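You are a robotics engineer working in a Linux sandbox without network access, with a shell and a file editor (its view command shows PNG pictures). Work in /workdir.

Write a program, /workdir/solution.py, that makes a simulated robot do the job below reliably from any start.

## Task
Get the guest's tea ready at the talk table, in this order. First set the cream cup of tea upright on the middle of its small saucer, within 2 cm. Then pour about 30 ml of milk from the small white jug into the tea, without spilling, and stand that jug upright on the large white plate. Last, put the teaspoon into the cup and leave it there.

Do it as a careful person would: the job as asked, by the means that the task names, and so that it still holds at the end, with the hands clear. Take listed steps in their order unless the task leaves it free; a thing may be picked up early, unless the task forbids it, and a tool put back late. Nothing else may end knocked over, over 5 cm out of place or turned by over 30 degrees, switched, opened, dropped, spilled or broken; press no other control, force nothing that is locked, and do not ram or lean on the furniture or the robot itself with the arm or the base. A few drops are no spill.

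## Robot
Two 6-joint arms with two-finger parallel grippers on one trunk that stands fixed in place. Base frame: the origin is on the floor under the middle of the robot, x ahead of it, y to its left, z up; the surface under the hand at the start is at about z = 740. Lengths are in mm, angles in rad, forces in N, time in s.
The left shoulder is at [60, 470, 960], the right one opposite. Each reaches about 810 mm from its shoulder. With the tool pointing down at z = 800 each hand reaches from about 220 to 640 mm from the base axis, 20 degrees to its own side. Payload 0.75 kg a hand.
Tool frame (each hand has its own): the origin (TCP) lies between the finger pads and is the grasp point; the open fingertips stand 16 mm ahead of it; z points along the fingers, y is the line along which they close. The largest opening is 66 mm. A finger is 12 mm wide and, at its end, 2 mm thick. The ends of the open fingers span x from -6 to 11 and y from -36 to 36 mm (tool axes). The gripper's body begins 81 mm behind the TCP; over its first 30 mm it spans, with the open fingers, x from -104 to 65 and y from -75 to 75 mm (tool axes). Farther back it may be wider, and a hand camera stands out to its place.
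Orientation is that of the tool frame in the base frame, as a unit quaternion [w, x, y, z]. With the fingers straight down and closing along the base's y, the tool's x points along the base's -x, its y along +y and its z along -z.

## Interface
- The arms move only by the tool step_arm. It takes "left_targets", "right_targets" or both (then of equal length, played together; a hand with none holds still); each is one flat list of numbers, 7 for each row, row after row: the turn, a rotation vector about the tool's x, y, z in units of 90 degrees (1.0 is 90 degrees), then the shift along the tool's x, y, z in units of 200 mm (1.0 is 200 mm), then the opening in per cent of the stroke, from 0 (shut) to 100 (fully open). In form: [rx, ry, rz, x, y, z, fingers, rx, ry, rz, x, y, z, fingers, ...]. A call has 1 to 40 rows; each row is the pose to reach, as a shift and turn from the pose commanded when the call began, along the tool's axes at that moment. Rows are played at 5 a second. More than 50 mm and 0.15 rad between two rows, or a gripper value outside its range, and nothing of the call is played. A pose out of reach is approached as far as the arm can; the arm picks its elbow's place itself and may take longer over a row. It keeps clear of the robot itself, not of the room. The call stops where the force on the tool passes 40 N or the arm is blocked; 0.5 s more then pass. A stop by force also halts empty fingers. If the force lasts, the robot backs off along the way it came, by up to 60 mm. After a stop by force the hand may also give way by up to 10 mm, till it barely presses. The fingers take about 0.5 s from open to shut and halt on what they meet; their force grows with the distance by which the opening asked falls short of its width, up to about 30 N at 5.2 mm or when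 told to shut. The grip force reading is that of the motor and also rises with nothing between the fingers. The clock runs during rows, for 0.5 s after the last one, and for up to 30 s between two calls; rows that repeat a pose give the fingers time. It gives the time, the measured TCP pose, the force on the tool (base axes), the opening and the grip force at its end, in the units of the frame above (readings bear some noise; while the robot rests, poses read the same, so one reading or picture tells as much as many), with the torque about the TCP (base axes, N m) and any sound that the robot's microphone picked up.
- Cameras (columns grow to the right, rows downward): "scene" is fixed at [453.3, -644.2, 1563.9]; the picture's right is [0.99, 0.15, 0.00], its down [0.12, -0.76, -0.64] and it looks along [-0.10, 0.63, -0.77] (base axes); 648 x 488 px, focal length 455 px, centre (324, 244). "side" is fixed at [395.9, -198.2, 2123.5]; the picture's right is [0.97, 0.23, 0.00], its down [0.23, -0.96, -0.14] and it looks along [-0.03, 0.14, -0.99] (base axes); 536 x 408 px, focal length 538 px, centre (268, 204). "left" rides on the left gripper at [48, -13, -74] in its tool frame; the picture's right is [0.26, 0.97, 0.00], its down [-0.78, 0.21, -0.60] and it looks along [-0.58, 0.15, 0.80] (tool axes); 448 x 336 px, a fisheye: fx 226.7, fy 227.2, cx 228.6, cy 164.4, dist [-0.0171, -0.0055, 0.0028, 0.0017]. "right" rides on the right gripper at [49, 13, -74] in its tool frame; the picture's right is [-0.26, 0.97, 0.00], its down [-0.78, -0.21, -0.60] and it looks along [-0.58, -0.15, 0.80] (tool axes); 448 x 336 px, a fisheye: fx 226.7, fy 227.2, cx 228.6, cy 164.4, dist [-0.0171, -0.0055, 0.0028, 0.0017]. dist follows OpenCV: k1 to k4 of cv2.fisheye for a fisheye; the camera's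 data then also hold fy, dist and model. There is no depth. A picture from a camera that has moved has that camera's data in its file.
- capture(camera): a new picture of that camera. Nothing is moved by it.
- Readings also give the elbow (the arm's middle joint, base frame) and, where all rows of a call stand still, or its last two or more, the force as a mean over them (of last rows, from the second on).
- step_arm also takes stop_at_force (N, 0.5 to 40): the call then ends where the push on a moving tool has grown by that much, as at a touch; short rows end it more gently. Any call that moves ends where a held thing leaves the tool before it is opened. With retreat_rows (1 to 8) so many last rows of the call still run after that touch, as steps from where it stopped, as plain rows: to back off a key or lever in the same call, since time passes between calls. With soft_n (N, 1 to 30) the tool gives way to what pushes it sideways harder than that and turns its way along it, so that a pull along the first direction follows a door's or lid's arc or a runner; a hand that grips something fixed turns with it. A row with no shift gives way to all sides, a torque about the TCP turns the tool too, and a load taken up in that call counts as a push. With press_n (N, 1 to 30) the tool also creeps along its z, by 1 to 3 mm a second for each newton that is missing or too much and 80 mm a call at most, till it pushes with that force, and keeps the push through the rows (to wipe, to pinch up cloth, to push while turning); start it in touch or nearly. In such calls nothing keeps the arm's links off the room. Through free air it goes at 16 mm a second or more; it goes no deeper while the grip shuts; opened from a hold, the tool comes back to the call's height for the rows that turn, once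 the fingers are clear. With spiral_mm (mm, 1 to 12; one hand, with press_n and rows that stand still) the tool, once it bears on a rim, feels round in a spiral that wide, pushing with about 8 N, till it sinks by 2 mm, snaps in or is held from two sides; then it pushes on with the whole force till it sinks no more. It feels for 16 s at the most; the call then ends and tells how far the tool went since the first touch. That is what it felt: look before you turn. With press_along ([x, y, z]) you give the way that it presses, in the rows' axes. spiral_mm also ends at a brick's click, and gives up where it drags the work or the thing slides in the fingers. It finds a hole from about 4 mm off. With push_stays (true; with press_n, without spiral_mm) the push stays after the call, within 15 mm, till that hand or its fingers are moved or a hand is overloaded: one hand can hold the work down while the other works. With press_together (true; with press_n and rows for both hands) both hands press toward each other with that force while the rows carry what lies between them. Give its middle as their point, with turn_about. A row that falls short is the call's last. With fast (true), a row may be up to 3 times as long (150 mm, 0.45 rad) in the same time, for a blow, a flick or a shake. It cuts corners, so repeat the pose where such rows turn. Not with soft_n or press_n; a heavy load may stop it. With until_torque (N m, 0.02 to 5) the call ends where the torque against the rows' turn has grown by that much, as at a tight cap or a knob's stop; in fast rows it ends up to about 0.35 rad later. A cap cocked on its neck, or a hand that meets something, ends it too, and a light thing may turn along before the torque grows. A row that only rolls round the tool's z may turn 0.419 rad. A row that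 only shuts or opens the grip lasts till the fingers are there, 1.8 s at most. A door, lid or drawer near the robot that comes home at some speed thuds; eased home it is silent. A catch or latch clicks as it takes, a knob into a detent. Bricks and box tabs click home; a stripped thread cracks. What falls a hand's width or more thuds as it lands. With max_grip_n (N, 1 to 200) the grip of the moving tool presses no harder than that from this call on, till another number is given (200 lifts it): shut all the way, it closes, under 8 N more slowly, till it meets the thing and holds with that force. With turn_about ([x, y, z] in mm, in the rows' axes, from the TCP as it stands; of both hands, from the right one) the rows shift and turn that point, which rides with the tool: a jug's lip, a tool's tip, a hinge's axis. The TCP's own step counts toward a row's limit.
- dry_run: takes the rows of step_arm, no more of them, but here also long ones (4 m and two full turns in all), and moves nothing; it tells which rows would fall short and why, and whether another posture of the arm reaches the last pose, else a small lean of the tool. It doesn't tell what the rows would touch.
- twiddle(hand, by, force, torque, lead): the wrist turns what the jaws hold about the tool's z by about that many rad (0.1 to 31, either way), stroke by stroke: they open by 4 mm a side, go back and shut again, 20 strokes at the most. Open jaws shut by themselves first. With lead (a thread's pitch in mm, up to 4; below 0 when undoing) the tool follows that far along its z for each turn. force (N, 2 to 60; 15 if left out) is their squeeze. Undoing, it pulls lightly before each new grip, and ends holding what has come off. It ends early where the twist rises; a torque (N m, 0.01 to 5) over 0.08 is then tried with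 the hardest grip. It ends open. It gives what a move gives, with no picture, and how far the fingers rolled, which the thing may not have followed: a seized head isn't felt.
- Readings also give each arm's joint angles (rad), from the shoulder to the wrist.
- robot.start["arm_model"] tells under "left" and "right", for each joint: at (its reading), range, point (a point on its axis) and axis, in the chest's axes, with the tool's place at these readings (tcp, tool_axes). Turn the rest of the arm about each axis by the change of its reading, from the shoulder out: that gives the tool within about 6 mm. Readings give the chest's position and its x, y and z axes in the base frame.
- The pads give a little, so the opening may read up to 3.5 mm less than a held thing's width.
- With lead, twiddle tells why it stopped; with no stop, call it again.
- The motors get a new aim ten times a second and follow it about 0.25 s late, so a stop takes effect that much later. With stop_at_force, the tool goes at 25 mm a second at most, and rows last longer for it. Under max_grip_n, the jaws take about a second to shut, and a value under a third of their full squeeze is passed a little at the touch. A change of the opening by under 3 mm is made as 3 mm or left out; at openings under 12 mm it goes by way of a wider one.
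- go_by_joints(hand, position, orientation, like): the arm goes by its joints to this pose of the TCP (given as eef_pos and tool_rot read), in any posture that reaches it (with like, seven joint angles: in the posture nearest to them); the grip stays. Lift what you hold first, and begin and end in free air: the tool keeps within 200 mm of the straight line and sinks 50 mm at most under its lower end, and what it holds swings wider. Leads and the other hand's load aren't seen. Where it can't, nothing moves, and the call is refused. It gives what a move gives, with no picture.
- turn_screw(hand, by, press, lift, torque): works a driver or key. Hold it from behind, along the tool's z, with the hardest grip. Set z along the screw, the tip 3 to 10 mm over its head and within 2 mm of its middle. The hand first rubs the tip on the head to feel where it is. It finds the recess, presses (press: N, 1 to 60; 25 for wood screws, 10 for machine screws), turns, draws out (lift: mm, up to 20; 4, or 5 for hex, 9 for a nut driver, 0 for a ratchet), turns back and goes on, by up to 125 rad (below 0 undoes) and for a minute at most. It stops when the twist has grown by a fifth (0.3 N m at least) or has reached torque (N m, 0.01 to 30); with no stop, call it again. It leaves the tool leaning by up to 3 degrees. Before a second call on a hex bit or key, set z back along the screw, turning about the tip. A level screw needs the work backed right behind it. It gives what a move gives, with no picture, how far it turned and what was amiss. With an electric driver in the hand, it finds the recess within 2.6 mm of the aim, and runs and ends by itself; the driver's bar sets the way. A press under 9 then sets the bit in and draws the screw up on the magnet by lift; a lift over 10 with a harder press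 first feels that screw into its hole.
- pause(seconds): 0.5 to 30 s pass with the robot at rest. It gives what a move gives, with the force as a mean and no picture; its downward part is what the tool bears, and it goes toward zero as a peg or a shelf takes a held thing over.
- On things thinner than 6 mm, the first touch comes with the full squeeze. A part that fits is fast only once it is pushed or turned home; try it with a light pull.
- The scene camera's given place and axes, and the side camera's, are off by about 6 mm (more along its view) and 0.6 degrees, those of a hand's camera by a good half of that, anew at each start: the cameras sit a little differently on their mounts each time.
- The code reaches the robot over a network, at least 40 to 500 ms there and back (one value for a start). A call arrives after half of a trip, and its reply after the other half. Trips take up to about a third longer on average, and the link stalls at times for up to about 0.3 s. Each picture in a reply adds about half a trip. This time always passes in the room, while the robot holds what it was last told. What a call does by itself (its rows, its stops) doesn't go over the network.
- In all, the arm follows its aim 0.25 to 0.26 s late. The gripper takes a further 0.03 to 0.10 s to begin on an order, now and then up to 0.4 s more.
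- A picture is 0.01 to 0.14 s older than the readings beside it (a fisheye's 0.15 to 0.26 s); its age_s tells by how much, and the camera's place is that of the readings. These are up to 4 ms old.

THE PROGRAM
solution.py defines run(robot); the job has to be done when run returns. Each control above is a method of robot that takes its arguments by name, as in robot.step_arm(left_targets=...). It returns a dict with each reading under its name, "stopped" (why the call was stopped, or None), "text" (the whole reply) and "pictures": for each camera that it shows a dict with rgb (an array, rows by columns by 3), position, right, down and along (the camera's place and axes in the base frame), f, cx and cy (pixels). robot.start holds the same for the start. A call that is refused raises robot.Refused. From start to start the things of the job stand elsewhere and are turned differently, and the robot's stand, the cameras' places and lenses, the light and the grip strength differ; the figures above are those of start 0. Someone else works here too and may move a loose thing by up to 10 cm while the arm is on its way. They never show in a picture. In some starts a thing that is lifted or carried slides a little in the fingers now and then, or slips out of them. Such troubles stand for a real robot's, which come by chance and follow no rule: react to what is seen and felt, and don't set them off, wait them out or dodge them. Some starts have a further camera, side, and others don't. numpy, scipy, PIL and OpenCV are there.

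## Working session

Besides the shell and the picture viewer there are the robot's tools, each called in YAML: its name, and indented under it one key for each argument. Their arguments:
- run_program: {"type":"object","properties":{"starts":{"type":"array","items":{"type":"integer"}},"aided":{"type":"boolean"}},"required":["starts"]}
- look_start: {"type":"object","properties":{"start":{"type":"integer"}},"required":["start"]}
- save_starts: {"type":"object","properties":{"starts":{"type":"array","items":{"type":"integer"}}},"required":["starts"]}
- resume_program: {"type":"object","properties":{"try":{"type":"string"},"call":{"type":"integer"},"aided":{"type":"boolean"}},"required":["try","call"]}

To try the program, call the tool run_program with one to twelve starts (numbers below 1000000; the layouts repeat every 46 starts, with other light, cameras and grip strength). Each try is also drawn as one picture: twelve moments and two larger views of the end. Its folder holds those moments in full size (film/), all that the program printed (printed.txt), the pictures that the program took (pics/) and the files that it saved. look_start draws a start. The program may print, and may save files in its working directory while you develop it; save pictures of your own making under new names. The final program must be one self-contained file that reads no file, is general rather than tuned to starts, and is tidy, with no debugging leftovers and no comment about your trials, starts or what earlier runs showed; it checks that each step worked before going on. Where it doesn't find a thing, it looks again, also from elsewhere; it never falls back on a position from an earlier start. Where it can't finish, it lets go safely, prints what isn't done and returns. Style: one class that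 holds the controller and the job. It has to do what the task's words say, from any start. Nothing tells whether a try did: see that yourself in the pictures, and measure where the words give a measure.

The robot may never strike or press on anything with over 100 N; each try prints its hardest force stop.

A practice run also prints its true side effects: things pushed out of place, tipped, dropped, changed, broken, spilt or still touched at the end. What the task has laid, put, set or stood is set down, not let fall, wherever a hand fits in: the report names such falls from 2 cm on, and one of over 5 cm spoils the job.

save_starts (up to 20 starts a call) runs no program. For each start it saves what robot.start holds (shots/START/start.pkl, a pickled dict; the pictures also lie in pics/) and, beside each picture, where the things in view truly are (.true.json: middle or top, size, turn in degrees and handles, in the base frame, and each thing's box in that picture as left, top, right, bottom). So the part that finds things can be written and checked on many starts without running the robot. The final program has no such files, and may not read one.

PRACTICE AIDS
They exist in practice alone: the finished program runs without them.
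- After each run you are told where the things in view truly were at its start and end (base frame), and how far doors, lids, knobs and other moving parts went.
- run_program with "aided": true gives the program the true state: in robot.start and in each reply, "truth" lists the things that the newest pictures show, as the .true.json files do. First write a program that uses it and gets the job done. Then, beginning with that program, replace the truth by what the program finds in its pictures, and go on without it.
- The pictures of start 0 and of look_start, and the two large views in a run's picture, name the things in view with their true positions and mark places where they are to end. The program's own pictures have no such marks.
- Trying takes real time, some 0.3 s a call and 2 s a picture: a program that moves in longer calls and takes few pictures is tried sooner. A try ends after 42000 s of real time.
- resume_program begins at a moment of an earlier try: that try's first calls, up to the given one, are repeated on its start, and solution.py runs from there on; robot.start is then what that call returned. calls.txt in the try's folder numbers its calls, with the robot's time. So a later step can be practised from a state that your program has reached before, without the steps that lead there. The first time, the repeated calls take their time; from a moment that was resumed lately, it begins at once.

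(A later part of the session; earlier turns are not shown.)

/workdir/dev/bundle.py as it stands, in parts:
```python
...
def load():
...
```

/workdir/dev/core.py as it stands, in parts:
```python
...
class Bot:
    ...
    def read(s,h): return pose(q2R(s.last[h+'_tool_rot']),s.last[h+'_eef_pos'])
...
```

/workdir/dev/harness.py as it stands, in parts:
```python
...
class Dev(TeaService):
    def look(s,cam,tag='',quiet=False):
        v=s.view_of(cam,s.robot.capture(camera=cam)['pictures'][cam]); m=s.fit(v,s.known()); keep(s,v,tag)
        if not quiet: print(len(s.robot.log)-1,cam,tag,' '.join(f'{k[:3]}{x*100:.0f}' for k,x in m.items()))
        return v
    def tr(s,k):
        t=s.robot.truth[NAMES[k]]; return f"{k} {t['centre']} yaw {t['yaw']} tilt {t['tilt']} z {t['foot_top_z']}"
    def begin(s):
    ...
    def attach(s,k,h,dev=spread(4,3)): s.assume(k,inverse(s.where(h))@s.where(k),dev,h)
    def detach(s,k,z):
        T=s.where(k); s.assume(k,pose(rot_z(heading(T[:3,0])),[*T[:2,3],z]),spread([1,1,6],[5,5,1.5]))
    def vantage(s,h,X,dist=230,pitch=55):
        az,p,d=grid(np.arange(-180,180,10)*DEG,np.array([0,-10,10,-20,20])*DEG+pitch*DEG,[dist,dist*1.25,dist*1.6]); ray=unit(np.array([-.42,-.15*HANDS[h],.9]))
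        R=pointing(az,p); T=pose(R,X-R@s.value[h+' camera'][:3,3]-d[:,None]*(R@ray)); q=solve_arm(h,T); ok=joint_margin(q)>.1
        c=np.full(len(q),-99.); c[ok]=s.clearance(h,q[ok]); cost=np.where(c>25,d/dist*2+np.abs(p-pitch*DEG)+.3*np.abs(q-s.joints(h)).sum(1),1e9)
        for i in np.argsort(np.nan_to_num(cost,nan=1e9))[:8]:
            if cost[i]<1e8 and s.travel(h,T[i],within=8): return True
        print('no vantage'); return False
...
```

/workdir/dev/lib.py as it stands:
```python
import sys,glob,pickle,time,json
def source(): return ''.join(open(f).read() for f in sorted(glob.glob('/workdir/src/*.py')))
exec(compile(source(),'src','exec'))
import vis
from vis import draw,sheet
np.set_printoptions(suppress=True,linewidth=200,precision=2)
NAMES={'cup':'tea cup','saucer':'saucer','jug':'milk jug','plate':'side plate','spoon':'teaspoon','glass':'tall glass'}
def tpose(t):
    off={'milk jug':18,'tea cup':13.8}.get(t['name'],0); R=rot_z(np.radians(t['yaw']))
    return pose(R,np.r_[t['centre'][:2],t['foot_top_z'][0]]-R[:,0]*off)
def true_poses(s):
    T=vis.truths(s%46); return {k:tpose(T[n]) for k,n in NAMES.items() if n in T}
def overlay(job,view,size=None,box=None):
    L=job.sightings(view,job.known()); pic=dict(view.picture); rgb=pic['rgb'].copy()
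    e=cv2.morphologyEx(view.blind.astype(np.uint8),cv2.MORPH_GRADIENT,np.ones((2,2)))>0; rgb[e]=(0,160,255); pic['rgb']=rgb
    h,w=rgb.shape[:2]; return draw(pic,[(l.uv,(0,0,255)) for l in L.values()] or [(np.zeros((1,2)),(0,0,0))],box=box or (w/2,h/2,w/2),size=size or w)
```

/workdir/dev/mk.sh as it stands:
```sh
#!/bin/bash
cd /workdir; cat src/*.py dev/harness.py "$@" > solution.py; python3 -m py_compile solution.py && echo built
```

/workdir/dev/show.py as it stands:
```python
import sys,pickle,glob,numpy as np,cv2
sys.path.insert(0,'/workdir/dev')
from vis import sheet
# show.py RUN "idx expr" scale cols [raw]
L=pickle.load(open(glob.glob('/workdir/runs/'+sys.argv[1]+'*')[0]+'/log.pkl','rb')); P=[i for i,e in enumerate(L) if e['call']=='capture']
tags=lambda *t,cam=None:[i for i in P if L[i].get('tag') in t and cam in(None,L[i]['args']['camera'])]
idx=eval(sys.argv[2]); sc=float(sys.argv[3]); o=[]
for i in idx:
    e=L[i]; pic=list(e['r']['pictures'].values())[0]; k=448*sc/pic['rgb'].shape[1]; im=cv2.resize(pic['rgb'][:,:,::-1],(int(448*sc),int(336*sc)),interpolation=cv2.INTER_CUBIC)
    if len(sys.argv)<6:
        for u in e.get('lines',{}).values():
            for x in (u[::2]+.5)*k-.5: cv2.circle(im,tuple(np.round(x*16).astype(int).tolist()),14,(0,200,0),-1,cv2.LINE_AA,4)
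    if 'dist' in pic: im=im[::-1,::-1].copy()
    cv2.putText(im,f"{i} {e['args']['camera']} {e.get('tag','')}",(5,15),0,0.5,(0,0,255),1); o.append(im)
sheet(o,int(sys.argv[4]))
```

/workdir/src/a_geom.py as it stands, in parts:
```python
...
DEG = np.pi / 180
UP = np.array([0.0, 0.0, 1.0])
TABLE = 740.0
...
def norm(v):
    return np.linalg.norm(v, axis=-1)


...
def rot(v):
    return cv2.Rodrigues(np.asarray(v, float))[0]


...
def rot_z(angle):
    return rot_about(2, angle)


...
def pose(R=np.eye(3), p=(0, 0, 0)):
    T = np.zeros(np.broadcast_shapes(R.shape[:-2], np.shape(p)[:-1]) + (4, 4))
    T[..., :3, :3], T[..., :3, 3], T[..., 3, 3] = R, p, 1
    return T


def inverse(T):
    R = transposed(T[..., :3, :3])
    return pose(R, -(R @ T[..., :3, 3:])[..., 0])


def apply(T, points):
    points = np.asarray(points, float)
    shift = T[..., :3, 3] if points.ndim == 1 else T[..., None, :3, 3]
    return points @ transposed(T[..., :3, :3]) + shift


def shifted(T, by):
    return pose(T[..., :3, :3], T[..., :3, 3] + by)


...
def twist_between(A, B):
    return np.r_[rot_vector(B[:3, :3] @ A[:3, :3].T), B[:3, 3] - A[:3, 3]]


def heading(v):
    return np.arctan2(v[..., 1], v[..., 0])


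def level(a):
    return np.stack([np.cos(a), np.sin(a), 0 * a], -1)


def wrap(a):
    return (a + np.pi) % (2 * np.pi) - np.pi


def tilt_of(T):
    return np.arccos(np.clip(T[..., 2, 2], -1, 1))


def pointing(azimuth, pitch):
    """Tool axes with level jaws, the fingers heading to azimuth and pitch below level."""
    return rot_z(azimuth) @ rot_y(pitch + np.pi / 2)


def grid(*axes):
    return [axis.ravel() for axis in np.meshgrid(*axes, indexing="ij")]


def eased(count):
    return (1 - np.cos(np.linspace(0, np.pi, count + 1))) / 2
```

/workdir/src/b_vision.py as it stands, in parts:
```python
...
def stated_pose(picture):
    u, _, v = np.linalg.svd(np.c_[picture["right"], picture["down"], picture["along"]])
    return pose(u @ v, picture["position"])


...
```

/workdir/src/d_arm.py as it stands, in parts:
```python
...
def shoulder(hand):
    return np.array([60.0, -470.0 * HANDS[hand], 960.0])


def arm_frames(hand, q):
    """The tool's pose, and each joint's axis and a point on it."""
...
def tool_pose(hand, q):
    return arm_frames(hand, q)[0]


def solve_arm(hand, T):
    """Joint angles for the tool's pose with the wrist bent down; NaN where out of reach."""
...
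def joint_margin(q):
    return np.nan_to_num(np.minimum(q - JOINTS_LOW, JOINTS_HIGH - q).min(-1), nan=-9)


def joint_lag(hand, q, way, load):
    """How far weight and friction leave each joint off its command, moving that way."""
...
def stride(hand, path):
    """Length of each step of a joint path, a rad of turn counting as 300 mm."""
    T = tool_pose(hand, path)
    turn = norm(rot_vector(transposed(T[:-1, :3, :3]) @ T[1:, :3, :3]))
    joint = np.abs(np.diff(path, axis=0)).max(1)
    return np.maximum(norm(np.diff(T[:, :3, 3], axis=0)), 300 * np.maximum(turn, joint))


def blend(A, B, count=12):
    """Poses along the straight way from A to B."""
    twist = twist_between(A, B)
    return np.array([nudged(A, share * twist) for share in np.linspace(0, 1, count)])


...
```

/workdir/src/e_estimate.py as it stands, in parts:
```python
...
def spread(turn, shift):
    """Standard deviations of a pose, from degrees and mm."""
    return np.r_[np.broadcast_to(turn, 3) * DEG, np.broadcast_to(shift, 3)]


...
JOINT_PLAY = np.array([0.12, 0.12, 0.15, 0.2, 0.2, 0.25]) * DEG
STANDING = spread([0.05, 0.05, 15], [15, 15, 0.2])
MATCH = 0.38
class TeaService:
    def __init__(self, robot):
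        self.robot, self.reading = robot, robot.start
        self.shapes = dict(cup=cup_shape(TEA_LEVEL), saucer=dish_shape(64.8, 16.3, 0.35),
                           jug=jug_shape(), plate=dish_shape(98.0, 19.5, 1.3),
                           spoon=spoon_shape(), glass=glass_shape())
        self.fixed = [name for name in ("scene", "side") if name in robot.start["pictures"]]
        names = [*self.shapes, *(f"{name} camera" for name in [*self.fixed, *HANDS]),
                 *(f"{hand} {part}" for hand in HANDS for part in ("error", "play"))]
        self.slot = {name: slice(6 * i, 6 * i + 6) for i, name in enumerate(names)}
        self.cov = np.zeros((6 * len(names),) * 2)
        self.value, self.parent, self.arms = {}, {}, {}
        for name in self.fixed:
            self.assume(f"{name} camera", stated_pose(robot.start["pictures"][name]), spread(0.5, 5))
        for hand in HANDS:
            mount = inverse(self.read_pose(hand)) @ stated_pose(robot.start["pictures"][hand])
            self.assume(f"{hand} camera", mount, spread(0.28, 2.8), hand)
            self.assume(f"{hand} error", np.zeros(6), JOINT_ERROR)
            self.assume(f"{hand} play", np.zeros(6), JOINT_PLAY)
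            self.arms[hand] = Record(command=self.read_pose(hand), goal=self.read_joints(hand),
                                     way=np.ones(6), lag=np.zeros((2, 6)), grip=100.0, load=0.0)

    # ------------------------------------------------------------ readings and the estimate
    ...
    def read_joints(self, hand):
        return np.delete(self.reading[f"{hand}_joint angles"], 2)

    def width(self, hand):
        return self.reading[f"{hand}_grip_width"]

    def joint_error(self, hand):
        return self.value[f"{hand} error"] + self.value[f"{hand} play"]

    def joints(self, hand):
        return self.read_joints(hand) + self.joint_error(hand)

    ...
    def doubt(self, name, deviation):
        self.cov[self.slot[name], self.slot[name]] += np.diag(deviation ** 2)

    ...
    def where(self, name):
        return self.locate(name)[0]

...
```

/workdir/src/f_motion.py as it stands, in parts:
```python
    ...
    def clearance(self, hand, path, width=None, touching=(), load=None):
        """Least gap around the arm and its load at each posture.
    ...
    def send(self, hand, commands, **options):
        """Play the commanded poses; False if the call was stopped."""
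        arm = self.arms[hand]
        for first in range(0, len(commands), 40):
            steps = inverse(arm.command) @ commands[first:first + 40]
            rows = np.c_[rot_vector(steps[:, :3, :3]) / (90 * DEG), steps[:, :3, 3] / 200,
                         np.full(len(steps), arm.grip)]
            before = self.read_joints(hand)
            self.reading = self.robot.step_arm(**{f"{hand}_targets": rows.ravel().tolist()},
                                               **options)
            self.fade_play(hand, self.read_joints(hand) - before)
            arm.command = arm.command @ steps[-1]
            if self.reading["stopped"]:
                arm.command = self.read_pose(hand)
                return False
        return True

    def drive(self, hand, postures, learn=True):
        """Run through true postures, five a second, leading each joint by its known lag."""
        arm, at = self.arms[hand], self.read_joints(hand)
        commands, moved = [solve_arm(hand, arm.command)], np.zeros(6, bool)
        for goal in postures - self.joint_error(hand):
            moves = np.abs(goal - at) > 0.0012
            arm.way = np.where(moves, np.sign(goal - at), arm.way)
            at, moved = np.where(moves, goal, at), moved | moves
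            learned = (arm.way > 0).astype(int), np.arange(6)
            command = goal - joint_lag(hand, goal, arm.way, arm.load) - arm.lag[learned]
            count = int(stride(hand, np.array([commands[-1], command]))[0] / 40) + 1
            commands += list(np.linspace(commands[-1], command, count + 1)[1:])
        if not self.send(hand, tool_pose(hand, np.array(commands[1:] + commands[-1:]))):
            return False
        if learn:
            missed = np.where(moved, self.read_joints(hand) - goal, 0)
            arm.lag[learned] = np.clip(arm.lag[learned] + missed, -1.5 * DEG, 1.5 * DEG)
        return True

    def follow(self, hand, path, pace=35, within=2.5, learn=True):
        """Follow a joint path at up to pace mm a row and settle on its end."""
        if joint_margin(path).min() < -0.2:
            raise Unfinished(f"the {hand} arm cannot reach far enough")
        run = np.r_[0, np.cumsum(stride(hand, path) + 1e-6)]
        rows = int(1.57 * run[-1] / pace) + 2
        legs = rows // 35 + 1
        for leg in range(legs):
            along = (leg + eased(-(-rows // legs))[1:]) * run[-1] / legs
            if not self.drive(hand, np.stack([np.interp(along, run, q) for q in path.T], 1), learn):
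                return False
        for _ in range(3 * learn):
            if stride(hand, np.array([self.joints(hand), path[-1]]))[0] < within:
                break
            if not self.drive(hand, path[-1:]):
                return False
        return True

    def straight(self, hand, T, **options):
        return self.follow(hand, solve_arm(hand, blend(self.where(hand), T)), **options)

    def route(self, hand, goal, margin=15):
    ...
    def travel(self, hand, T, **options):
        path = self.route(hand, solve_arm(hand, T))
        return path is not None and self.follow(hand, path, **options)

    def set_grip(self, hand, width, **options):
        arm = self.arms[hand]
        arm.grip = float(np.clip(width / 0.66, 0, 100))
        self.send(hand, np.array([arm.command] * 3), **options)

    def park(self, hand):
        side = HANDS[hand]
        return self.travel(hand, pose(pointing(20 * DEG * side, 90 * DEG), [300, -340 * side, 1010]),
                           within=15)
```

run_program:
  starts: [0]
  aided: true

```text
start 0: the program ran to its end; ended at 128 s after 81 calls; force stops 0; side effects: cup is still touched; picture: runs/007_start0/film.png
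truly, at the start (base frame, mm): tea cup middle [474.0, 136.0, 777.0], turned -90.0 degrees; saucer middle [475.0, -15.0, 751.0], turned 10.0 degrees; milk jug middle [550.0, -186.0, 790.0], turned 90.0 degrees; side plate middle [303.0, -314.0, 750.0], turned -90.0 degrees; teaspoon middle [254.0, -26.0, 747.0], turned 145.0 degrees; mist colour leaf middle [450.0, 328.0, 742.0], turned to 0.0 degrees (shut 0.0, open 360.0); dove colour leaf middle [436.0, 338.0, 742.0], turned to 0.0 degrees (shut 0.0, open 360.0); salt colour leaf middle [466.0, 323.0, 742.0], turned to 0.0 degrees (shut 0.0, open 360.0); paper colour leaf middle [424.0, 351.0, 743.0], turned to 0.0 degrees (shut 0.0, open 360.0); cloud colour leaf middle [484.0, 322.0, 741.0], turned to 0.0 degrees (shut 0.0, open 360.0); cool whites fan deck cover middle [417.0, 368.0, 743.0], turned to 0.0 degrees (shut 0.0, open 360.0); cool whites fan deck middle [417.0, 368.0, 743.0], turned -165.0 degrees; frost colour leaf middle [500.0, 326.0, 741.0], turned to -0.0 degrees (shut 0.0, open 360.0); tall glass middle [646.0, -136.0, 815.0], turned -90.0 degrees; snow colour leaf middle [515.0, 335.0, 741.0], turned to -0.0 degrees (shut 0.0, open 360.0); salt colour leaf middle [307.0, 414.0, 747.0], turned to 0.0 degrees (shut 0.0, open 360.0)
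truly, at the end (base frame, mm): tea cup middle [474.0, 141.0, 779.0], turned -94.0 degrees; saucer middle [475.0, -15.0, 751.0], turned 10.0 degrees; milk jug middle [550.0, -186.0, 790.0], turned 90.0 degrees; side plate middle [303.0, -314.0, 750.0], turned -90.0 degrees; teaspoon middle [254.0, -26.0, 747.0], turned 145.0 degrees; cloud colour leaf middle [484.0, 322.0, 741.0], turned to 0.0 degrees (shut 0.0, open 360.0); salt colour leaf middle [466.0, 323.0, 742.0], turned to 0.0 degrees (shut 0.0, open 360.0); frost colour leaf middle [500.0, 326.0, 741.0], turned to -0.0 degrees (shut 0.0, open 360.0); mist colour leaf middle [450.0, 328.0, 742.0], turned to 0.0 degrees (shut 0.0, open 360.0); snow colour leaf middle [515.0, 335.0, 741.0], turned to -0.0 degrees (shut 0.0, open 360.0); dove colour leaf middle [436.0, 338.0, 742.0], turned to 0.0 degrees (shut 0.0, open 360.0); paper colour leaf middle [424.0, 351.0, 743.0], turned to 0.0 degrees (shut 0.0, open 360.0); cool whites fan deck cover middle [417.0, 368.0, 743.0], turned to 0.0 degrees (shut 0.0, open 360.0); cool whites fan deck middle [417.0, 368.0, 743.0], turned -165.0 degrees; mixed whites fan deck middle [307.0, 415.0, 745.0], turned 180.0 degrees; salt colour leaf middle [307.0, 414.0, 747.0], turned to 0.0 degrees (shut 0.0, open 360.0)
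truly, parts that move: mist colour leaf turns from 0 (shut) to 360 (open) degrees: 0 at the start, 0 to 0 on the way, 0 at the end; dove colour leaf turns from 0 (shut) to 360 (open) degrees: 0 at the start, 0 to 0 on the way, 0 at the end; salt colour leaf turns from 0 (shut) to 360 (open) degrees: 0 at the start, 0 to 0 on the way, 0 at the end; paper colour leaf turns from 0 (shut) to 360 (open) degrees: 0 at the start, 0 to 0 on the way, 0 at the end; cloud colour leaf turns from 0 (shut) to 360 (open) degrees: 0 at the start, 0 to 0 on the way, 0 at the end; cool whites fan deck cover turns from 0 (shut) to 360 (open) degrees: 0 at the start, 0 to 0 on the way, 0 at the end; frost colour leaf turns from 0 (shut) to 360 (open) degrees: -0 at the start, -0 to -0 on the way, -0 at the end; snow colour leaf turns from 0 (shut) to 360 (open) degrees: -0 at the start, -0 to -0 on the way, -0 at the end
8 right  cup65 sau41
travel True
10 left hover cup61 sau74
16 left near cup60 sau65
err [-0.  -0.2 -0.2  0.   0.6  1.5]
21 left at cup53 sau68
w 4.8 29.7
23 left shut cup51 sau49
24 right shut cup57 sau33
cup [475.0, 137.0, 777.0] yaw -89.0 tilt 0 z [740.0, 813.0]
27 left up cup49 sau58
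28 right up cup52 sau21
cup [475.0, 138.0, 796.0] yaw -88.0 tilt 4 z [756.0, 837.0] est tilt 3.300959186747193 [473.  154.1 759.9] 4.3
30 left wait cup51 sau26
cup [478.0, 137.0, 802.0] yaw -88.0 tilt 4 z [762.0, 842.0]
35 left off cup60 sau74
cup [477.0, 138.0, 777.0] yaw -88.0 tilt 0 z [740.0, 813.0] [476.4 152.2 739.6]
travel True
38 left hover cup68 sau56 gla45
44 left near cup59 sau48
err [-0.2  0.2 -0.4 -1.2 -1.  -0.2]
49 left at cup42 sau35
w 4.8 30.1
51 left shut cup45 sau22 gla53
52 right shut cup58 sau26
cup [478.0, 137.0, 777.0] yaw -87.0 tilt 0 z [740.0, 815.0]
55 left up cup51 sau47 gla52
56 right up cup57 sau27
cup [478.0, 139.0, 801.0] yaw -87.0 tilt 1 z [763.0, 838.0] est tilt 0.45017340975608083 [476.9 154.2 764.5] 4.8
58 left wait cup47 sau54 gla57
cup [482.0, 138.0, 806.0] yaw -86.0 tilt 0 z [769.0, 843.0]
63 left off cup63 sau59 gla49
cup [479.0, 139.0, 777.0] yaw -87.0 tilt 0 z [740.0, 813.0] [477.7 152.7 740.4]
travel True
66 left hover cup54 gla40
72 left near cup40 gla39
err [-0.2 -0.3 -0.2  0.9 -1.   1.4]
77 left at cup25 gla8
w 8.4 30.0
79 left shut cup49 gla25
80 right shut cup51 sau29
cup [474.0, 141.0, 779.0] yaw -94.0 tilt 4 z [737.0, 821.0]
^^^^^^^^^^^^^^^
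  File "solution.py", line 822, in send
    self.reading = self.robot.step_arm(**{f"{hand}_targets": rows.ravel().tolist()},
                   ~~~~~~~~~~~~~~~~~~~^^^^^^^^^^^^^^^^^^^^^^^^^^^^^^^^^^^^^^^^^^^^^^
                                       **options)
                                       ^^^^^^^^^^
  File "solution.py", line 918, in call
    r=getattr(s.robot,n)(**kw); s.log.append(dict(call=n,args=kw,r=r)); s.note(r)
           ~~~~~~~~~~~~^^
Refused: row 1 steps farther than a row can; nothing moved
```

```bash
cd /workdir; export OMP_NUM_THREADS=1; python3 - <<'E'
s=open('src/f_motion.py').read()
s=s.replace('''        for first in range(0, len(commands), 40):
            steps = inverse(arm.command) @ commands[first:first + 40]
''','''        for part in np.split(commands, range(40, len(commands), 40)):
            steps = inverse(arm.command) @ part
''').replace("arm.command = arm.command @ steps[-1]","arm.command = part[-1]")
open('src/f_motion.py','w').write(s)
E
cat > dev/moves.py <<'E'
from lib import *
L=pickle.load(open(glob.glob('/workdir/runs/'+sys.argv[1]+'*')[0]+'/log.pkl','rb')); h=sys.argv[2]; a,b=int(sys.argv[3]),int(sys.argv[4])
def rp(r): w,x,y,z=r[h+'_tool_rot']; return pose(Rotation.from_quat([x,y,z,w]).as_matrix(),r[h+'_eef_pos'])
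M=inverse(rp(L[0]['r']))@stated_pose(L[0]['r']['pictures'][h]); cmd=None
for i,e in enumerate(L):
    r=e['r']; A=e['args']
    if e['call']=='go_by_joints' and A['hand']==h: w,x,y,z=A['orientation']; cmd=pose(Rotation.from_quat([x,y,z,w]).as_matrix(),A['position'])
    if h+'_targets' in A: row=np.array(A[h+'_targets'][-7:]); cmd=cmd@pose(rot(row[:3]*np.pi/2),row[3:6]*200)
    if not a<=i<=b: continue
    if e['call']=='capture':
        if A['camera']==h: T=stated_pose(r['pictures'][h])@inverse(M); print(i,'pic',r.get('time_s'),T[:3,3],(solve_arm(h,T)-solve_arm(h,cmd))/DEG)
    elif h+'_eef_pos' in r: print(i,e['call'][:4],len(A.get(h+'_targets',[]))//7,r['time_s'],r[h+'_eef_pos'],(np.delete(r[h+'_joint angles'],2)-solve_arm(h,cmd))/DEG,r[h+'_contact_force'],r[h+'_grip_width'])
E
python3 dev/moves.py 007 left 9 36; python3 dev/show.py 007 "[10,16,21,27,28,55,56,77,80]" 1.2 3
```

```text
9 step 15 16.2 [478.9, 188.5, 878.2] [-0.3   0.28  0.76  0.    0.5  -0.37] [-16.9, 12.2, 0.8] 65.9
10 pic None [478.67 188.3  878.38] [-0.22  0.21  0.87 -0.05  0.52 -0.32]
11 step 3 18.2 [480.0, 187.6, 877.7] [-0.3   0.51  0.47  0.    0.5  -0.37] [-11.4, 7.3, 1.7] 30.0
12 step 7 20.2 [480.9, 188.3, 844.4] [ 0.17  0.43 -0.55 -0.21  0.64  0.26] [4.0, -3.2, 6.2] 30.0
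13 step 2 21.3 [479.2, 188.9, 840.8] [ 0.14  2.82 -0.1  -0.07 -0.02  0.27] [19.7, -13.7, -4.0] 30.0
14 step 2 22.4 [480.5, 188.7, 844.2] [ 0.14  2.96  0.52 -0.09 -0.    0.28] [-4.2, 2.4, -9.5] 30.0
15 step 2 23.4 [480.8, 188.6, 845.4] [ 0.14  2.98 -0.34 -0.3   0.13  0.28] [17.3, -13.0, -4.0] 30.0
16 pic None [480.48 188.55 845.24] [ 0.16  2.81 -0.18 -0.28  0.07  0.33]
17 step 10 26.6 [477.8, 190.0, 808.9] [ 0.14  0.25 -0.03 -0.09  0.09  0.21] [5.1, -3.3, 6.8] 30.0
18 step 2 27.7 [478.5, 189.3, 806.2] [0.13 0.53 0.33 0.12 0.3  0.21] [-18.0, 11.4, 0.8] 30.0
19 step 2 28.8 [479.6, 189.6, 810.4] [ 0.13  2.72  0.14  0.15  0.02 -0.07] [19.3, -13.0, -4.7] 30.0
20 step 2 29.8 [479.7, 190.0, 810.3] [ 0.13  0.25  0.55  0.07 -0.08 -0.59] [-4.5, 2.1, 4.6] 30.0
21 pic None [479.31 189.86 810.13] [ 0.11  0.12  0.68  0.04 -0.11 -0.53]
22 step 3 31.9 [479.5, 189.7, 810.1] [ 0.02  0.25  0.55  0.18 -0.08 -0.59] [-5.3, 1.9, 4.8] 4.8
23 pic None [479.2  189.63 810.05] [ 0.09  0.14  0.66  0.17 -0.09 -0.51]
25 step 9 35.5 [476.6, 190.6, 827.5] [-0.16  3.59  1.01 -0.19 -0.3  -0.  ] [2.2, -0.6, -13.9] 4.3
26 step 2 36.5 [478.3, 190.0, 832.9] [ 0.19  3.51  1.19 -0.25 -0.34  0.17] [-2.1, 0.7, -13.5] 4.3
27 pic None [478.39 189.48 833.21] [ 0.21  3.41  1.27 -0.29 -0.31  0.21]
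29 paus 0 48.6 [481.3, 188.7, 839.0] [ 0.13  3.05  0.79 -0.25 -0.11  0.06] [5.6, -3.2, -9.8] 4.3
30 pic None [481.16 188.76 838.98] [ 0.11  2.94  0.92 -0.31 -0.23  0.2 ]
31 step 12 52.1 [481.1, 189.3, 812.5] [ 0.06 -0.14  0.28 -0.26 -0.08 -0.1 ] [2.8, -1.3, 8.8] 4.3
32 step 3 54.4 [481.2, 189.4, 812.5] [ 0.06 -0.14  0.28 -0.26 -0.08 -0.16] [-2.1, 1.7, -0.4] 30.4
33 step 10 57.1 [481.4, 186.8, 864.2] [-0.12  2.61  0.83 -0.14 -0.3   0.01] [-3.4, 3.7, -8.5] 30.4
34 step 2 58.2 [478.6, 189.4, 859.0] [-0.08  0.14  0.4  -0.08 -0.26  0.02] [2.3, -2.7, 5.9] 30.4
35 pic None [478.49 189.37 858.87] [-0.02  0.01  0.44 -0.08 -0.23 -0.  ]
36 step 10 61.6 [478.5, 189.2, 878.5] [-0.14  2.47 -0.43  0.7   0.72 -0.67] [15.8, -12.2, -3.3] 30.4
```

View /workdir/dev/v.png

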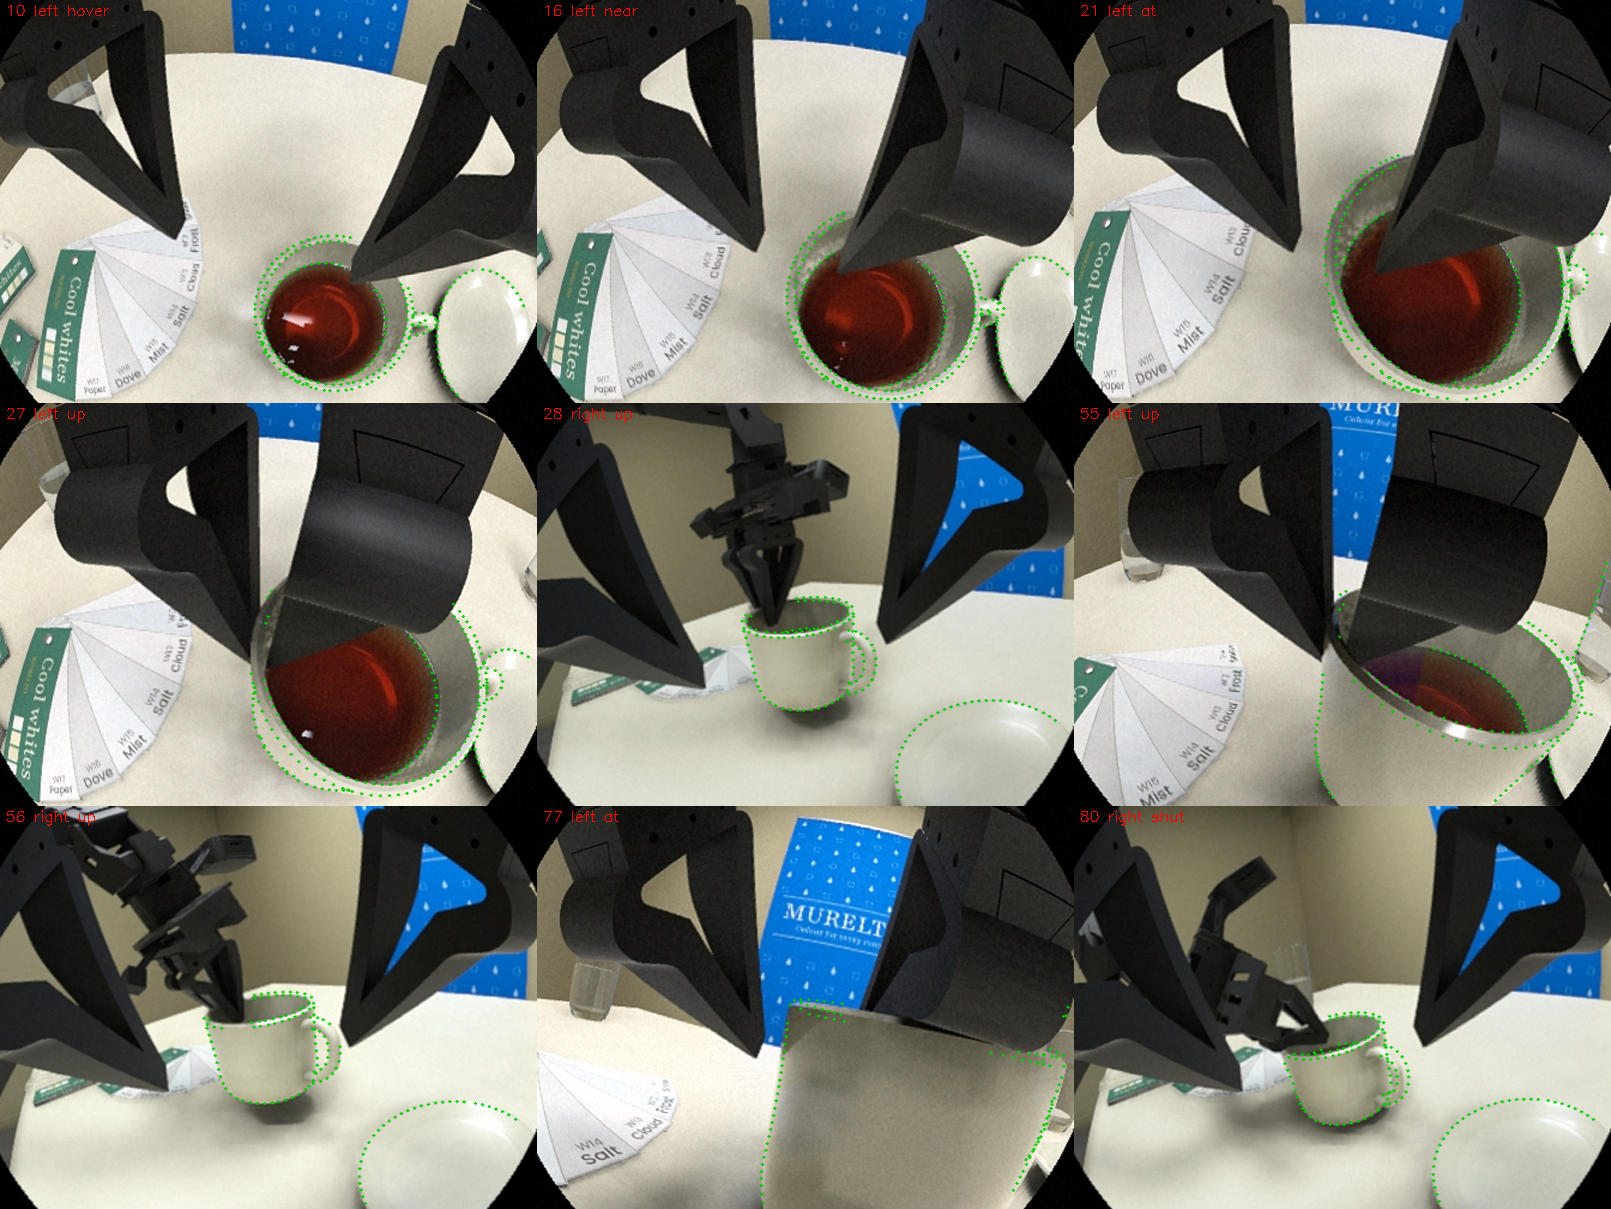

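```bash
cd /workdir; export OMP_NUM_THREADS=1; python3 - <<'E'
s=open('src/f_motion.py').read()
a=s.index('    def drive('); b=s.index('    def straight(')
s=s[:a]+'''    def drive(self, hand, postures, learn=True):
        """Run through true postures, five a second, leading each joint by its known lag."""
        arm, at = self.arms[hand], self.read_joints(hand)
        commands, moved = [solve_arm(hand, arm.command)], np.zeros(6, bool)
        for goal in postures - self.joint_error(hand):
            moves = np.abs(goal - at) > 0.0012
            arm.way = np.where(moves, np.sign(goal - at), arm.way)
            at, moved = np.where(moves, goal, at), moved | moves
            learned = (arm.way > 0).astype(int), np.arange(6)
            lag = joint_lag(hand, goal, arm.way, arm.load) + arm.lag[learned]
            command = np.where(moved, goal - lag, commands[-1])
            count = int(stride(hand, np.array([commands[-1], command]))[0] / 40) + 1
            commands += list(np.linspace(commands[-1], command, count + 1)[1:])
        if not self.send(hand, tool_pose(hand, np.array(commands[1:] + 3 * commands[-1:]))):
            return False
        if learn:
            missed = np.where(moved, self.read_joints(hand) - goal, 0)
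            arm.lag[learned] = np.clip(arm.lag[learned] + 0.8 * missed, -1.2 * DEG, 1.2 * DEG)
        return True

    def settle(self, hand, T, within):
        """Take out the remaining error, sparing joints that would have to turn back."""
        weight = spread(1 / DEG ** 2, 1)
        for _ in range(4):
            here, axes, points = arm_frames(hand, self.joints(hand))
            miss = twist_between(here, T) * weight
            if norm(miss) < within:
                break
            effect = (np.c_[axes, np.cross(axes, here[:3, 3] - points)] * weight).T
            options = []
            for used in np.stack(grid(*[[0, 1]] * 6), 1):
                part = effect * used
                step = np.linalg.solve(part.T @ part + 400 * np.eye(6), part.T @ miss)
                scatter = np.where(step * self.arms[hand].way < 0, REVERSAL_SCATTER, 0.25) * used
                options.append((norm(miss - effect @ step) ** 2 + scatter @ scatter, step))
            step = min(options, key=lambda option: option[0])[1]
            if not step.any():
                break
            if not self.drive(hand, self.joints(hand) + step[None]):
                return False
        return True

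    def follow(self, hand, path, pace=35, within=3.0):
        """Follow a joint path at up to pace mm a row; within None ends it against something."""
        if joint_margin(path).min() < -0.1:
            return False
        run = np.r_[0, np.cumsum(stride(hand, path) + 1e-6)]
        rows = int(1.57 * run[-1] / pace) + 2
        legs = rows // 34 + 1
        for leg in range(legs):
            along = (leg + eased(-(-rows // legs))[1:]) * run[-1] / legs
            postures = np.stack([np.interp(along, run, q) for q in path.T], 1)
            if not self.drive(hand, postures, learn=within is not None):
                return False
        return within is None or self.settle(hand, tool_pose(hand, path[-1]), within)

'''+s[b:]
s=s.replace('''    def set_grip(''','''    def carry_route(self, hand, name, grip, start, goal, margin=12):
        """A clear, low joint path that takes a thing from one pose to another without a swing."""
        turn = wrap(heading((goal @ inverse(start))[:3, 0]))
        ends = solve_arm(hand, np.array([start, goal]) @ inverse(grip))
        needed = min(margin, self.clearance(hand, ends, load=(name, grip), width=60).min() - 2)
        share = np.linspace(0, 1, 31)
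        hump = np.minimum(1, 6 * np.minimum(share, 1 - share))[:, None]
        inward = level(heading(shoulder(hand) - (start[:3, 3] + goal[:3, 3]) / 2))
        detours = sorted(zip(*grid([0, 25, 60, 100, 140], [0, 50, 100, 170])),
                         key=lambda detour: 2 * detour[0] + detour[1])
        for spin in (turn, turn - np.copysign(2 * np.pi, turn)):
            direct = blend(start, pose(rot_z(-spin) @ goal[:3, :3], goal[:3, 3]), len(share))
            direct[:, :3, :3] = rot_z(spin * share) @ direct[:, :3, :3]
            for rise, pull in detours:
                by = rise * hump * UP + pull * np.sin(np.pi * share)[:, None] * inward
                path = solve_arm(hand, shifted(direct, by) @ inverse(grip))
                if (joint_margin(path).min() >= min(0, joint_margin(ends).min()) - 0.02
                        and np.abs(np.diff(path, axis=0)).max() < 0.5
                        and self.clearance(hand, path, load=(name, grip)).min() >= needed):
                    return path
        return None

    def set_grip(''').replace(", load=(name, grip), width=60)",", load=(name, grip))")
open('src/f_motion.py','w').write(s)
s=open('src/e_estimate.py').read()
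s=s.replace("STANDING =","REVERSAL_SCATTER = np.array([0.9, 2.5, 1.5, 0.5, 0.5, 0.3])\nSTANDING =").replace("goal=self.read_joints(hand),\n                                     way","way").replace("way=np.ones(6), lag","way=np.ones(6),\n                                     lag")
open('src/e_estimate.py','w').write(s)
E
cat > dev/x2.py <<'E'
def cup_to_saucer(j,lean=15):
    h='left'; c=j.where('cup')[:3,3]; az=heading(j.where('saucer')[:3,3]-shoulder(h))+20*DEG; R=pointing(az,(90-lean)*DEG)
    def grasp():
        tip=j.where('cup')[:3,3]+41.5*R[:,1]+52*UP
        return pose(R,tip-R@[3,0,17]+level(az)*10*np.tan(lean*DEG))
    j.travel(h,shifted(grasp(),[0,0,60])); j.look(h,'hover',1); j.set_grip(h,30)
    G=grasp(); j.straight(h,G,pace=10,within=1.2); print('err',twist_between(G,j.where(h))*([1/DEG]*3+[1]*3))
    j.set_grip(h,0); j.attach('cup',h); j.arms[h].load=.35; j.straight(h,shifted(G,[0,0,35]),pace=8); j.look(h,'up'); print(j.tr('cup'))
    goal=pose(rot_z(heading(j.where('cup')[:3,0])),j.where('saucer')[:3,3]+[0,0,35]); p=j.carry_route(h,'cup',j.value['cup'],j.where('cup'),goal); print(j.follow(h,p,pace=14)); j.look(h,'over');  print(j.tr('cup'))
    goal[:3,3]=j.where('saucer')[:3,3]+[0,0,4]; j.straight(h,goal@inverse(j.value['cup']),pace=5,within=None); j.look(h,'down'); print(j.tr('cup'),j.where('cup')[:3,3],j.reading[h+'_contact_force'])
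    j.set_grip(h,30); j.arms[h].load=0; j.detach('cup',TABLE+6); j.straight(h,shifted(j.where(h),[0,0,55]),pace=10); j.look(h,'off'); print(j.tr('cup'),j.where('cup')[:3,3]); j.set_grip(h,66); j.park(h)
def experiment(j):
    j.begin(); cup_to_saucer(j); h='right'
    J=j.where('jug'); j.vantage('left',J[:3,3]+[0,0,70],300,35); j.look('left')
    for lean,daz,ztip in((0,0,79),(15,0,78),(25,0,76)):
        def grasp():
            J=j.where('jug'); R=pointing(heading(J[:3,0])+daz*DEG,(90-lean)*DEG); return pose(R,J[:3,3]+ztip*UP-R@[3,0,17]+R[:,2]*[1,1,0]*10)
        print('travel',j.travel(h,shifted(grasp(),[0,0,70]))); j.look(h,'hover')
        j.straight(h,shifted(grasp(),[0,0,30]),pace=10,within=1); j.look(h,'near'); G=grasp(); j.straight(h,G,pace=5,within=1.5); print('err',twist_between(G,j.where(h))*([1/DEG]*3+[1]*3)); j.look(h,'at'); print(j.tr('jug'))
        j.set_grip(h,0); print('w',j.width(h),j.reading[h+'_finger_force']); j.attach('jug',h); j.arms[h].load=.35
        j.straight(h,shifted(G,[0,0,40]),pace=6); j.look(h,'up'); print(j.tr('jug')); U=j.where(h); J=j.where('jug'); c=apply(J,[0,0,50])
        for t in(20,40):
            M=pose(p=c)@pose(rot(J[:3,1]*t*DEG))@pose(p=-c); print(j.straight(h,M@U,pace=15),end=' '); j.doubt('jug',spread(4,2)); j.look(h,'tilt'); print(j.tr('jug'),tilt_of(j.where('jug'))/DEG,j.width(h))
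        j.look('left','tilt')
        j.straight(h,U,pace=15); j.doubt('jug',spread(4,2)); j.look(h,'back'); print(j.tr('jug'))
        j.straight(h,pose(rot_z(heading(J[:3,0])),[*J[:2,3],TABLE-1])@inverse(j.value['jug']),pace=5,within=None); j.set_grip(h,66); j.arms[h].load=0; j.detach('jug',TABLE); j.straight(h,shifted(j.where(h),[0,0,50]),pace=6); j.look(h,'off'); print(j.tr('jug'))
E
dev/mk.sh dev/x2.py
```

```text
built
```

run_program:
  starts: [0]
  aided: true

```text
start 0: the program ran to its end; ended at 206 s after 113 calls; force stops 2, the hardest at 40 N; side effects: spilled 4 ml or g; something was spilt; picture: runs/008_start0/film.png
truly, at the start (base frame, mm): tea cup middle [474.0, 136.0, 777.0], turned -90.0 degrees; saucer middle [475.0, -15.0, 751.0], turned 10.0 degrees; milk jug middle [550.0, -186.0, 790.0], turned 90.0 degrees; side plate middle [303.0, -314.0, 750.0], turned -90.0 degrees; teaspoon middle [254.0, -26.0, 747.0], turned 145.0 degrees; mist colour leaf middle [450.0, 328.0, 742.0], turned to 0.0 degrees (shut 0.0, open 360.0); dove colour leaf middle [436.0, 338.0, 742.0], turned to 0.0 degrees (shut 0.0, open 360.0); salt colour leaf middle [466.0, 323.0, 742.0], turned to 0.0 degrees (shut 0.0, open 360.0); paper colour leaf middle [424.0, 351.0, 743.0], turned to 0.0 degrees (shut 0.0, open 360.0); cloud colour leaf middle [484.0, 322.0, 741.0], turned to 0.0 degrees (shut 0.0, open 360.0); cool whites fan deck cover middle [417.0, 368.0, 743.0], turned to 0.0 degrees (shut 0.0, open 360.0); cool whites fan deck middle [417.0, 368.0, 743.0], turned -165.0 degrees; frost colour leaf middle [500.0, 326.0, 741.0], turned to -0.0 degrees (shut 0.0, open 360.0); tall glass middle [646.0, -136.0, 815.0],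 turned -90.0 degrees; snow colour leaf middle [515.0, 335.0, 741.0], turned to -0.0 degrees (shut 0.0, open 360.0); salt colour leaf middle [307.0, 414.0, 747.0], turned to 0.0 degrees (shut 0.0, open 360.0)
truly, at the end (base frame, mm): tea cup middle [477.0, -28.0, 782.0], turned -84.0 degrees; saucer middle [475.0, -15.0, 751.0], turned 10.0 degrees; milk jug middle [550.0, -214.0, 790.0], turned 79.0 degrees; side plate middle [303.0, -314.0, 750.0], turned -90.0 degrees; teaspoon middle [254.0, -26.0, 747.0], turned 145.0 degrees; tall glass middle [646.0, -136.0, 815.0], turned -90.0 degrees; printed sheet middle [653.0, -440.0, 740.0], its own corners [[580.0, -274.0, 741.0], [472.0, -454.0, 740.0], [726.0, -607.0, 741.0], [834.0, -427.0, 740.0]], 100% lying open; printed sheet middle [649.0, -443.0, 740.0], its own corners [[583.0, -274.0, 740.0], [467.0, -449.0, 740.0], [715.0, -613.0, 740.0], [831.0, -438.0, 740.0]], 100% lying open; salt colour leaf middle [466.0, 323.0, 742.0], turned to 0.0 degrees (shut 0.0, open 360.0); cloud colour leaf middle [484.0, 322.0, 741.0], turned to 0.0 degrees (shut 0.0, open 360.0); mist colour leaf middle [450.0, 328.0, 742.0], turned to 0.0 degrees (shut 0.0, open 360.0); frost colour leaf middle [500.0, 326.0, 741.0], turned to -0.0 degrees (shut 0.0, open 360.0); dove colour leaf middle [436.0, 338.0, 742.0], turned to 0.0 degrees (shut 0.0, open 360.0); snow colour leaf middle [515.0, 335.0, 741.0], turned to -0.0 degrees (shut 0.0, open 360.0); paper colour leaf middle [424.0, 351.0, 743.0], turned to 0.0 degrees (shut 0.0, open 360.0); cool whites fan deck cover middle [417.0, 368.0, 743.0], turned to 0.0 degrees (shut 0.0, open 360.0)
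truly, parts that move: mist colour leaf turns from 0 (shut) to 360 (open) degrees: 0 at the start, 0 to 0 on the way, 0 at the end; dove colour leaf turns from 0 (shut) to 360 (open) degrees: 0 at the start, 0 to 0 on the way, 0 at the end; salt colour leaf turns from 0 (shut) to 360 (open) degrees: 0 at the start, 0 to 0 on the way, 0 at the end; paper colour leaf turns from 0 (shut) to 360 (open) degrees: 0 at the start, 0 to 0 on the way, 0 at the end; cloud colour leaf turns from 0 (shut) to 360 (open) degrees: 0 at the start, 0 to 0 on the way, 0 at the end; cool whites fan deck cover turns from 0 (shut) to 360 (open) degrees: 0 at the start, 0 to 0 on the way, 0 at the end; frost colour leaf turns from 0 (shut) to 360 (open) degrees: -0 at the start, -0 to -0 on the way, -0 at the end; snow colour leaf turns from 0 (shut) to 360 (open) degrees: -0 at the start, -0 to -0 on the way, -0 at the end
 jug46 pla76 gla60
jug [549.0, -187.0, 827.0] yaw 90.0 tilt 0 z [777.0, 878.0] 0.6881281803530553 60.1
False 43 right tilt cup63 sau41 jug44 pla75 gla54
jug [549.0, -187.0, 828.0] yaw 90.0 tilt 0 z [777.0, 878.0] 0.7959548422164722 60.1
44 left tilt cup40 sau3 jug27 pla73 gla43
46 right back cup62 sau40 jug44 pla75 gla56
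jug [550.0, -187.0, 829.0] yaw 90.0 tilt 0 z [779.0, 879.0]
51 right off cup62 sau62 jug65 pla78 gla56
jug [547.0, -189.0, 790.0] yaw 90.0 tilt 0 z [740.0, 840.0]
travel True
53 right hover cup65 sau59 jug60 gla58
59 right near cup64 sau64 jug56 gla61
err [-0.3 -0.1  0.  -0.1  0.3  0.1]
65 right at cup68 sau31 jug41 gla50
jug [547.0, -189.0, 790.0] yaw 90.0 tilt 0 z [740.0, 840.0]
w 60.1 30.5
69 right up cup65 jug41 gla62
jug [546.0, -189.0, 829.0] yaw 90.0 tilt 0 z [779.0, 879.0]
True 72 right tilt cup66 sau60 jug43 pla74 gla40
jug [546.0, -190.0, 823.0] yaw 90.0 tilt 20 z [755.0, 890.0] 20.10709242705818 60.1
False 73 right tilt cup66 sau59 jug44 pla76 gla41
jug [546.0, -190.0, 823.0] yaw 90.0 tilt 20 z [756.0, 890.0] 20.254265538246845 60.1
74 left tilt cup48 sau4 jug53 pla64 gla37
77 right back cup63 jug44 gla62
jug [546.0, -189.0, 829.0] yaw 90.0 tilt 0 z [779.0, 879.0]
83 right off cup63 sau61 jug64 gla66
jug [546.0, -191.0, 790.0] yaw 91.0 tilt 0 z [740.0, 840.0]
travel True
85 right hover cup67 sau66 jug60 spo59 gla68
91 right near cup58 sau32 jug50 spo68 gla51
err [ 1.5  0.5  0.1 -0.   0.5 -1.2]
97 right at cup73 jug39 gla43
jug [546.0, -191.0, 790.0] yaw 91.0 tilt 0 z [740.0, 840.0]
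w 60.5 29.8
101 right up cup58 jug45 spo69 gla65
jug [545.0, -192.0, 828.0] yaw 91.0 tilt 2 z [776.0, 879.0]
True 104 right tilt cup61 sau19 jug45 gla56
jug [545.0, -193.0, 821.0] yaw 92.0 tilt 21 z [752.0, 889.0] 20.61448563673879 60.3
True 107 right tilt cup67 sau61 jug16 pla84 gla45
jug [544.0, -191.0, 814.0] yaw 91.0 tilt 28 z [742.0, 886.0] 40.91498162916197 60.1
108 left tilt cup52 sau4 jug15 pla67 gla28
STOP 109 stopped in row 10 (right hand): the force on the tool passed its limit at 40 N (the readings are from after the stop); the commanded pose is now the measured one
110 right back cup62 sau61 jug17 pla83 gla54
jug [545.0, -189.0, 819.0] yaw 91.0 tilt 24 z [749.0, 889.0]
STOP 111 stopped in row 7 (right hand): the force on the tool passed its limit at 40 N (the readings are from after the stop); the commanded pose is now the measured one
113 right off cup61 sau57 jug53 pla80 gla48
jug [550.0, -214.0, 790.0] yaw 79.0 tilt 0 z [740.0, 840.0]
```

```bash
cd /workdir; export OMP_NUM_THREADS=1
head -30 runs/008_start0/printed.txt; python3 dev/show.py 008 "[35,72,74,97,104,107,108,110,113]" 1.2 3
```

```text
err [0.1 0.1 0.2 0.8 0.6 0.5]
14 left up cup60 sau43 jug60 gla50
cup [479.0, 136.0, 810.0] yaw -84.0 tilt 1 z [772.0, 848.0]
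True
17 left over cup57 sau45 jug71
cup [476.0, -29.0, 809.0] yaw -84.0 tilt 1 z [771.0, 847.0]
19 left down cup56 sau45 jug80
cup [477.0, -28.0, 782.0] yaw -84.0 tilt 0 z [745.0, 819.0] [474.2 -14.6 744.8] [-4.5, 3.1, 5.9]
24 left off cup66 sau20 gla61
cup [477.0, -28.0, 782.0] yaw -84.0 tilt 0 z [745.0, 818.0] [473.8 -15.4 744.8]
28 left  cup57 sau2 jug64 pla82 gla33
travel True
30 right hover cup61 sau51 jug56 pla69 gla57
35 right near cup62 sau60 jug57 gla61
err [ 0.3 -0.1  0.1 -0.1  0.6 -0.5]
38 right at cup61 sau63 jug42 gla59
jug [550.0, -186.0, 790.0] yaw 90.0 tilt 0 z [740.0, 840.0]
w 60.1 30.1
41 right up cup63 sau43 jug43 pla75 gla66
jug [549.0, -187.0, 827.0] yaw 90.0 tilt 0 z [776.0, 877.0]
False 42 right tilt cup63 sau41 jug46 pla76 gla60
jug [549.0, -187.0, 827.0] yaw 90.0 tilt 0 z [777.0, 878.0] 0.6881281803530553 60.1
False 43 right tilt cup63 sau41 jug44 pla75 gla54
jug [549.0, -187.0, 828.0] yaw 90.0 tilt 0 z [777.0, 878.0] 0.7959548422164722 60.1
44 left tilt cup40 sau3 jug27 pla73 gla43
46 right back cup62 sau40 jug44 pla75 gla56
jug [550.0, -187.0, 829.0] yaw 90.0 tilt 0 z [779.0, 879.0]
51 right off cup62 sau62 jug65 pla78 gla56
jug [547.0, -189.0, 790.0] yaw 90.0 tilt 0 z [740.0, 840.0]
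travel True
```

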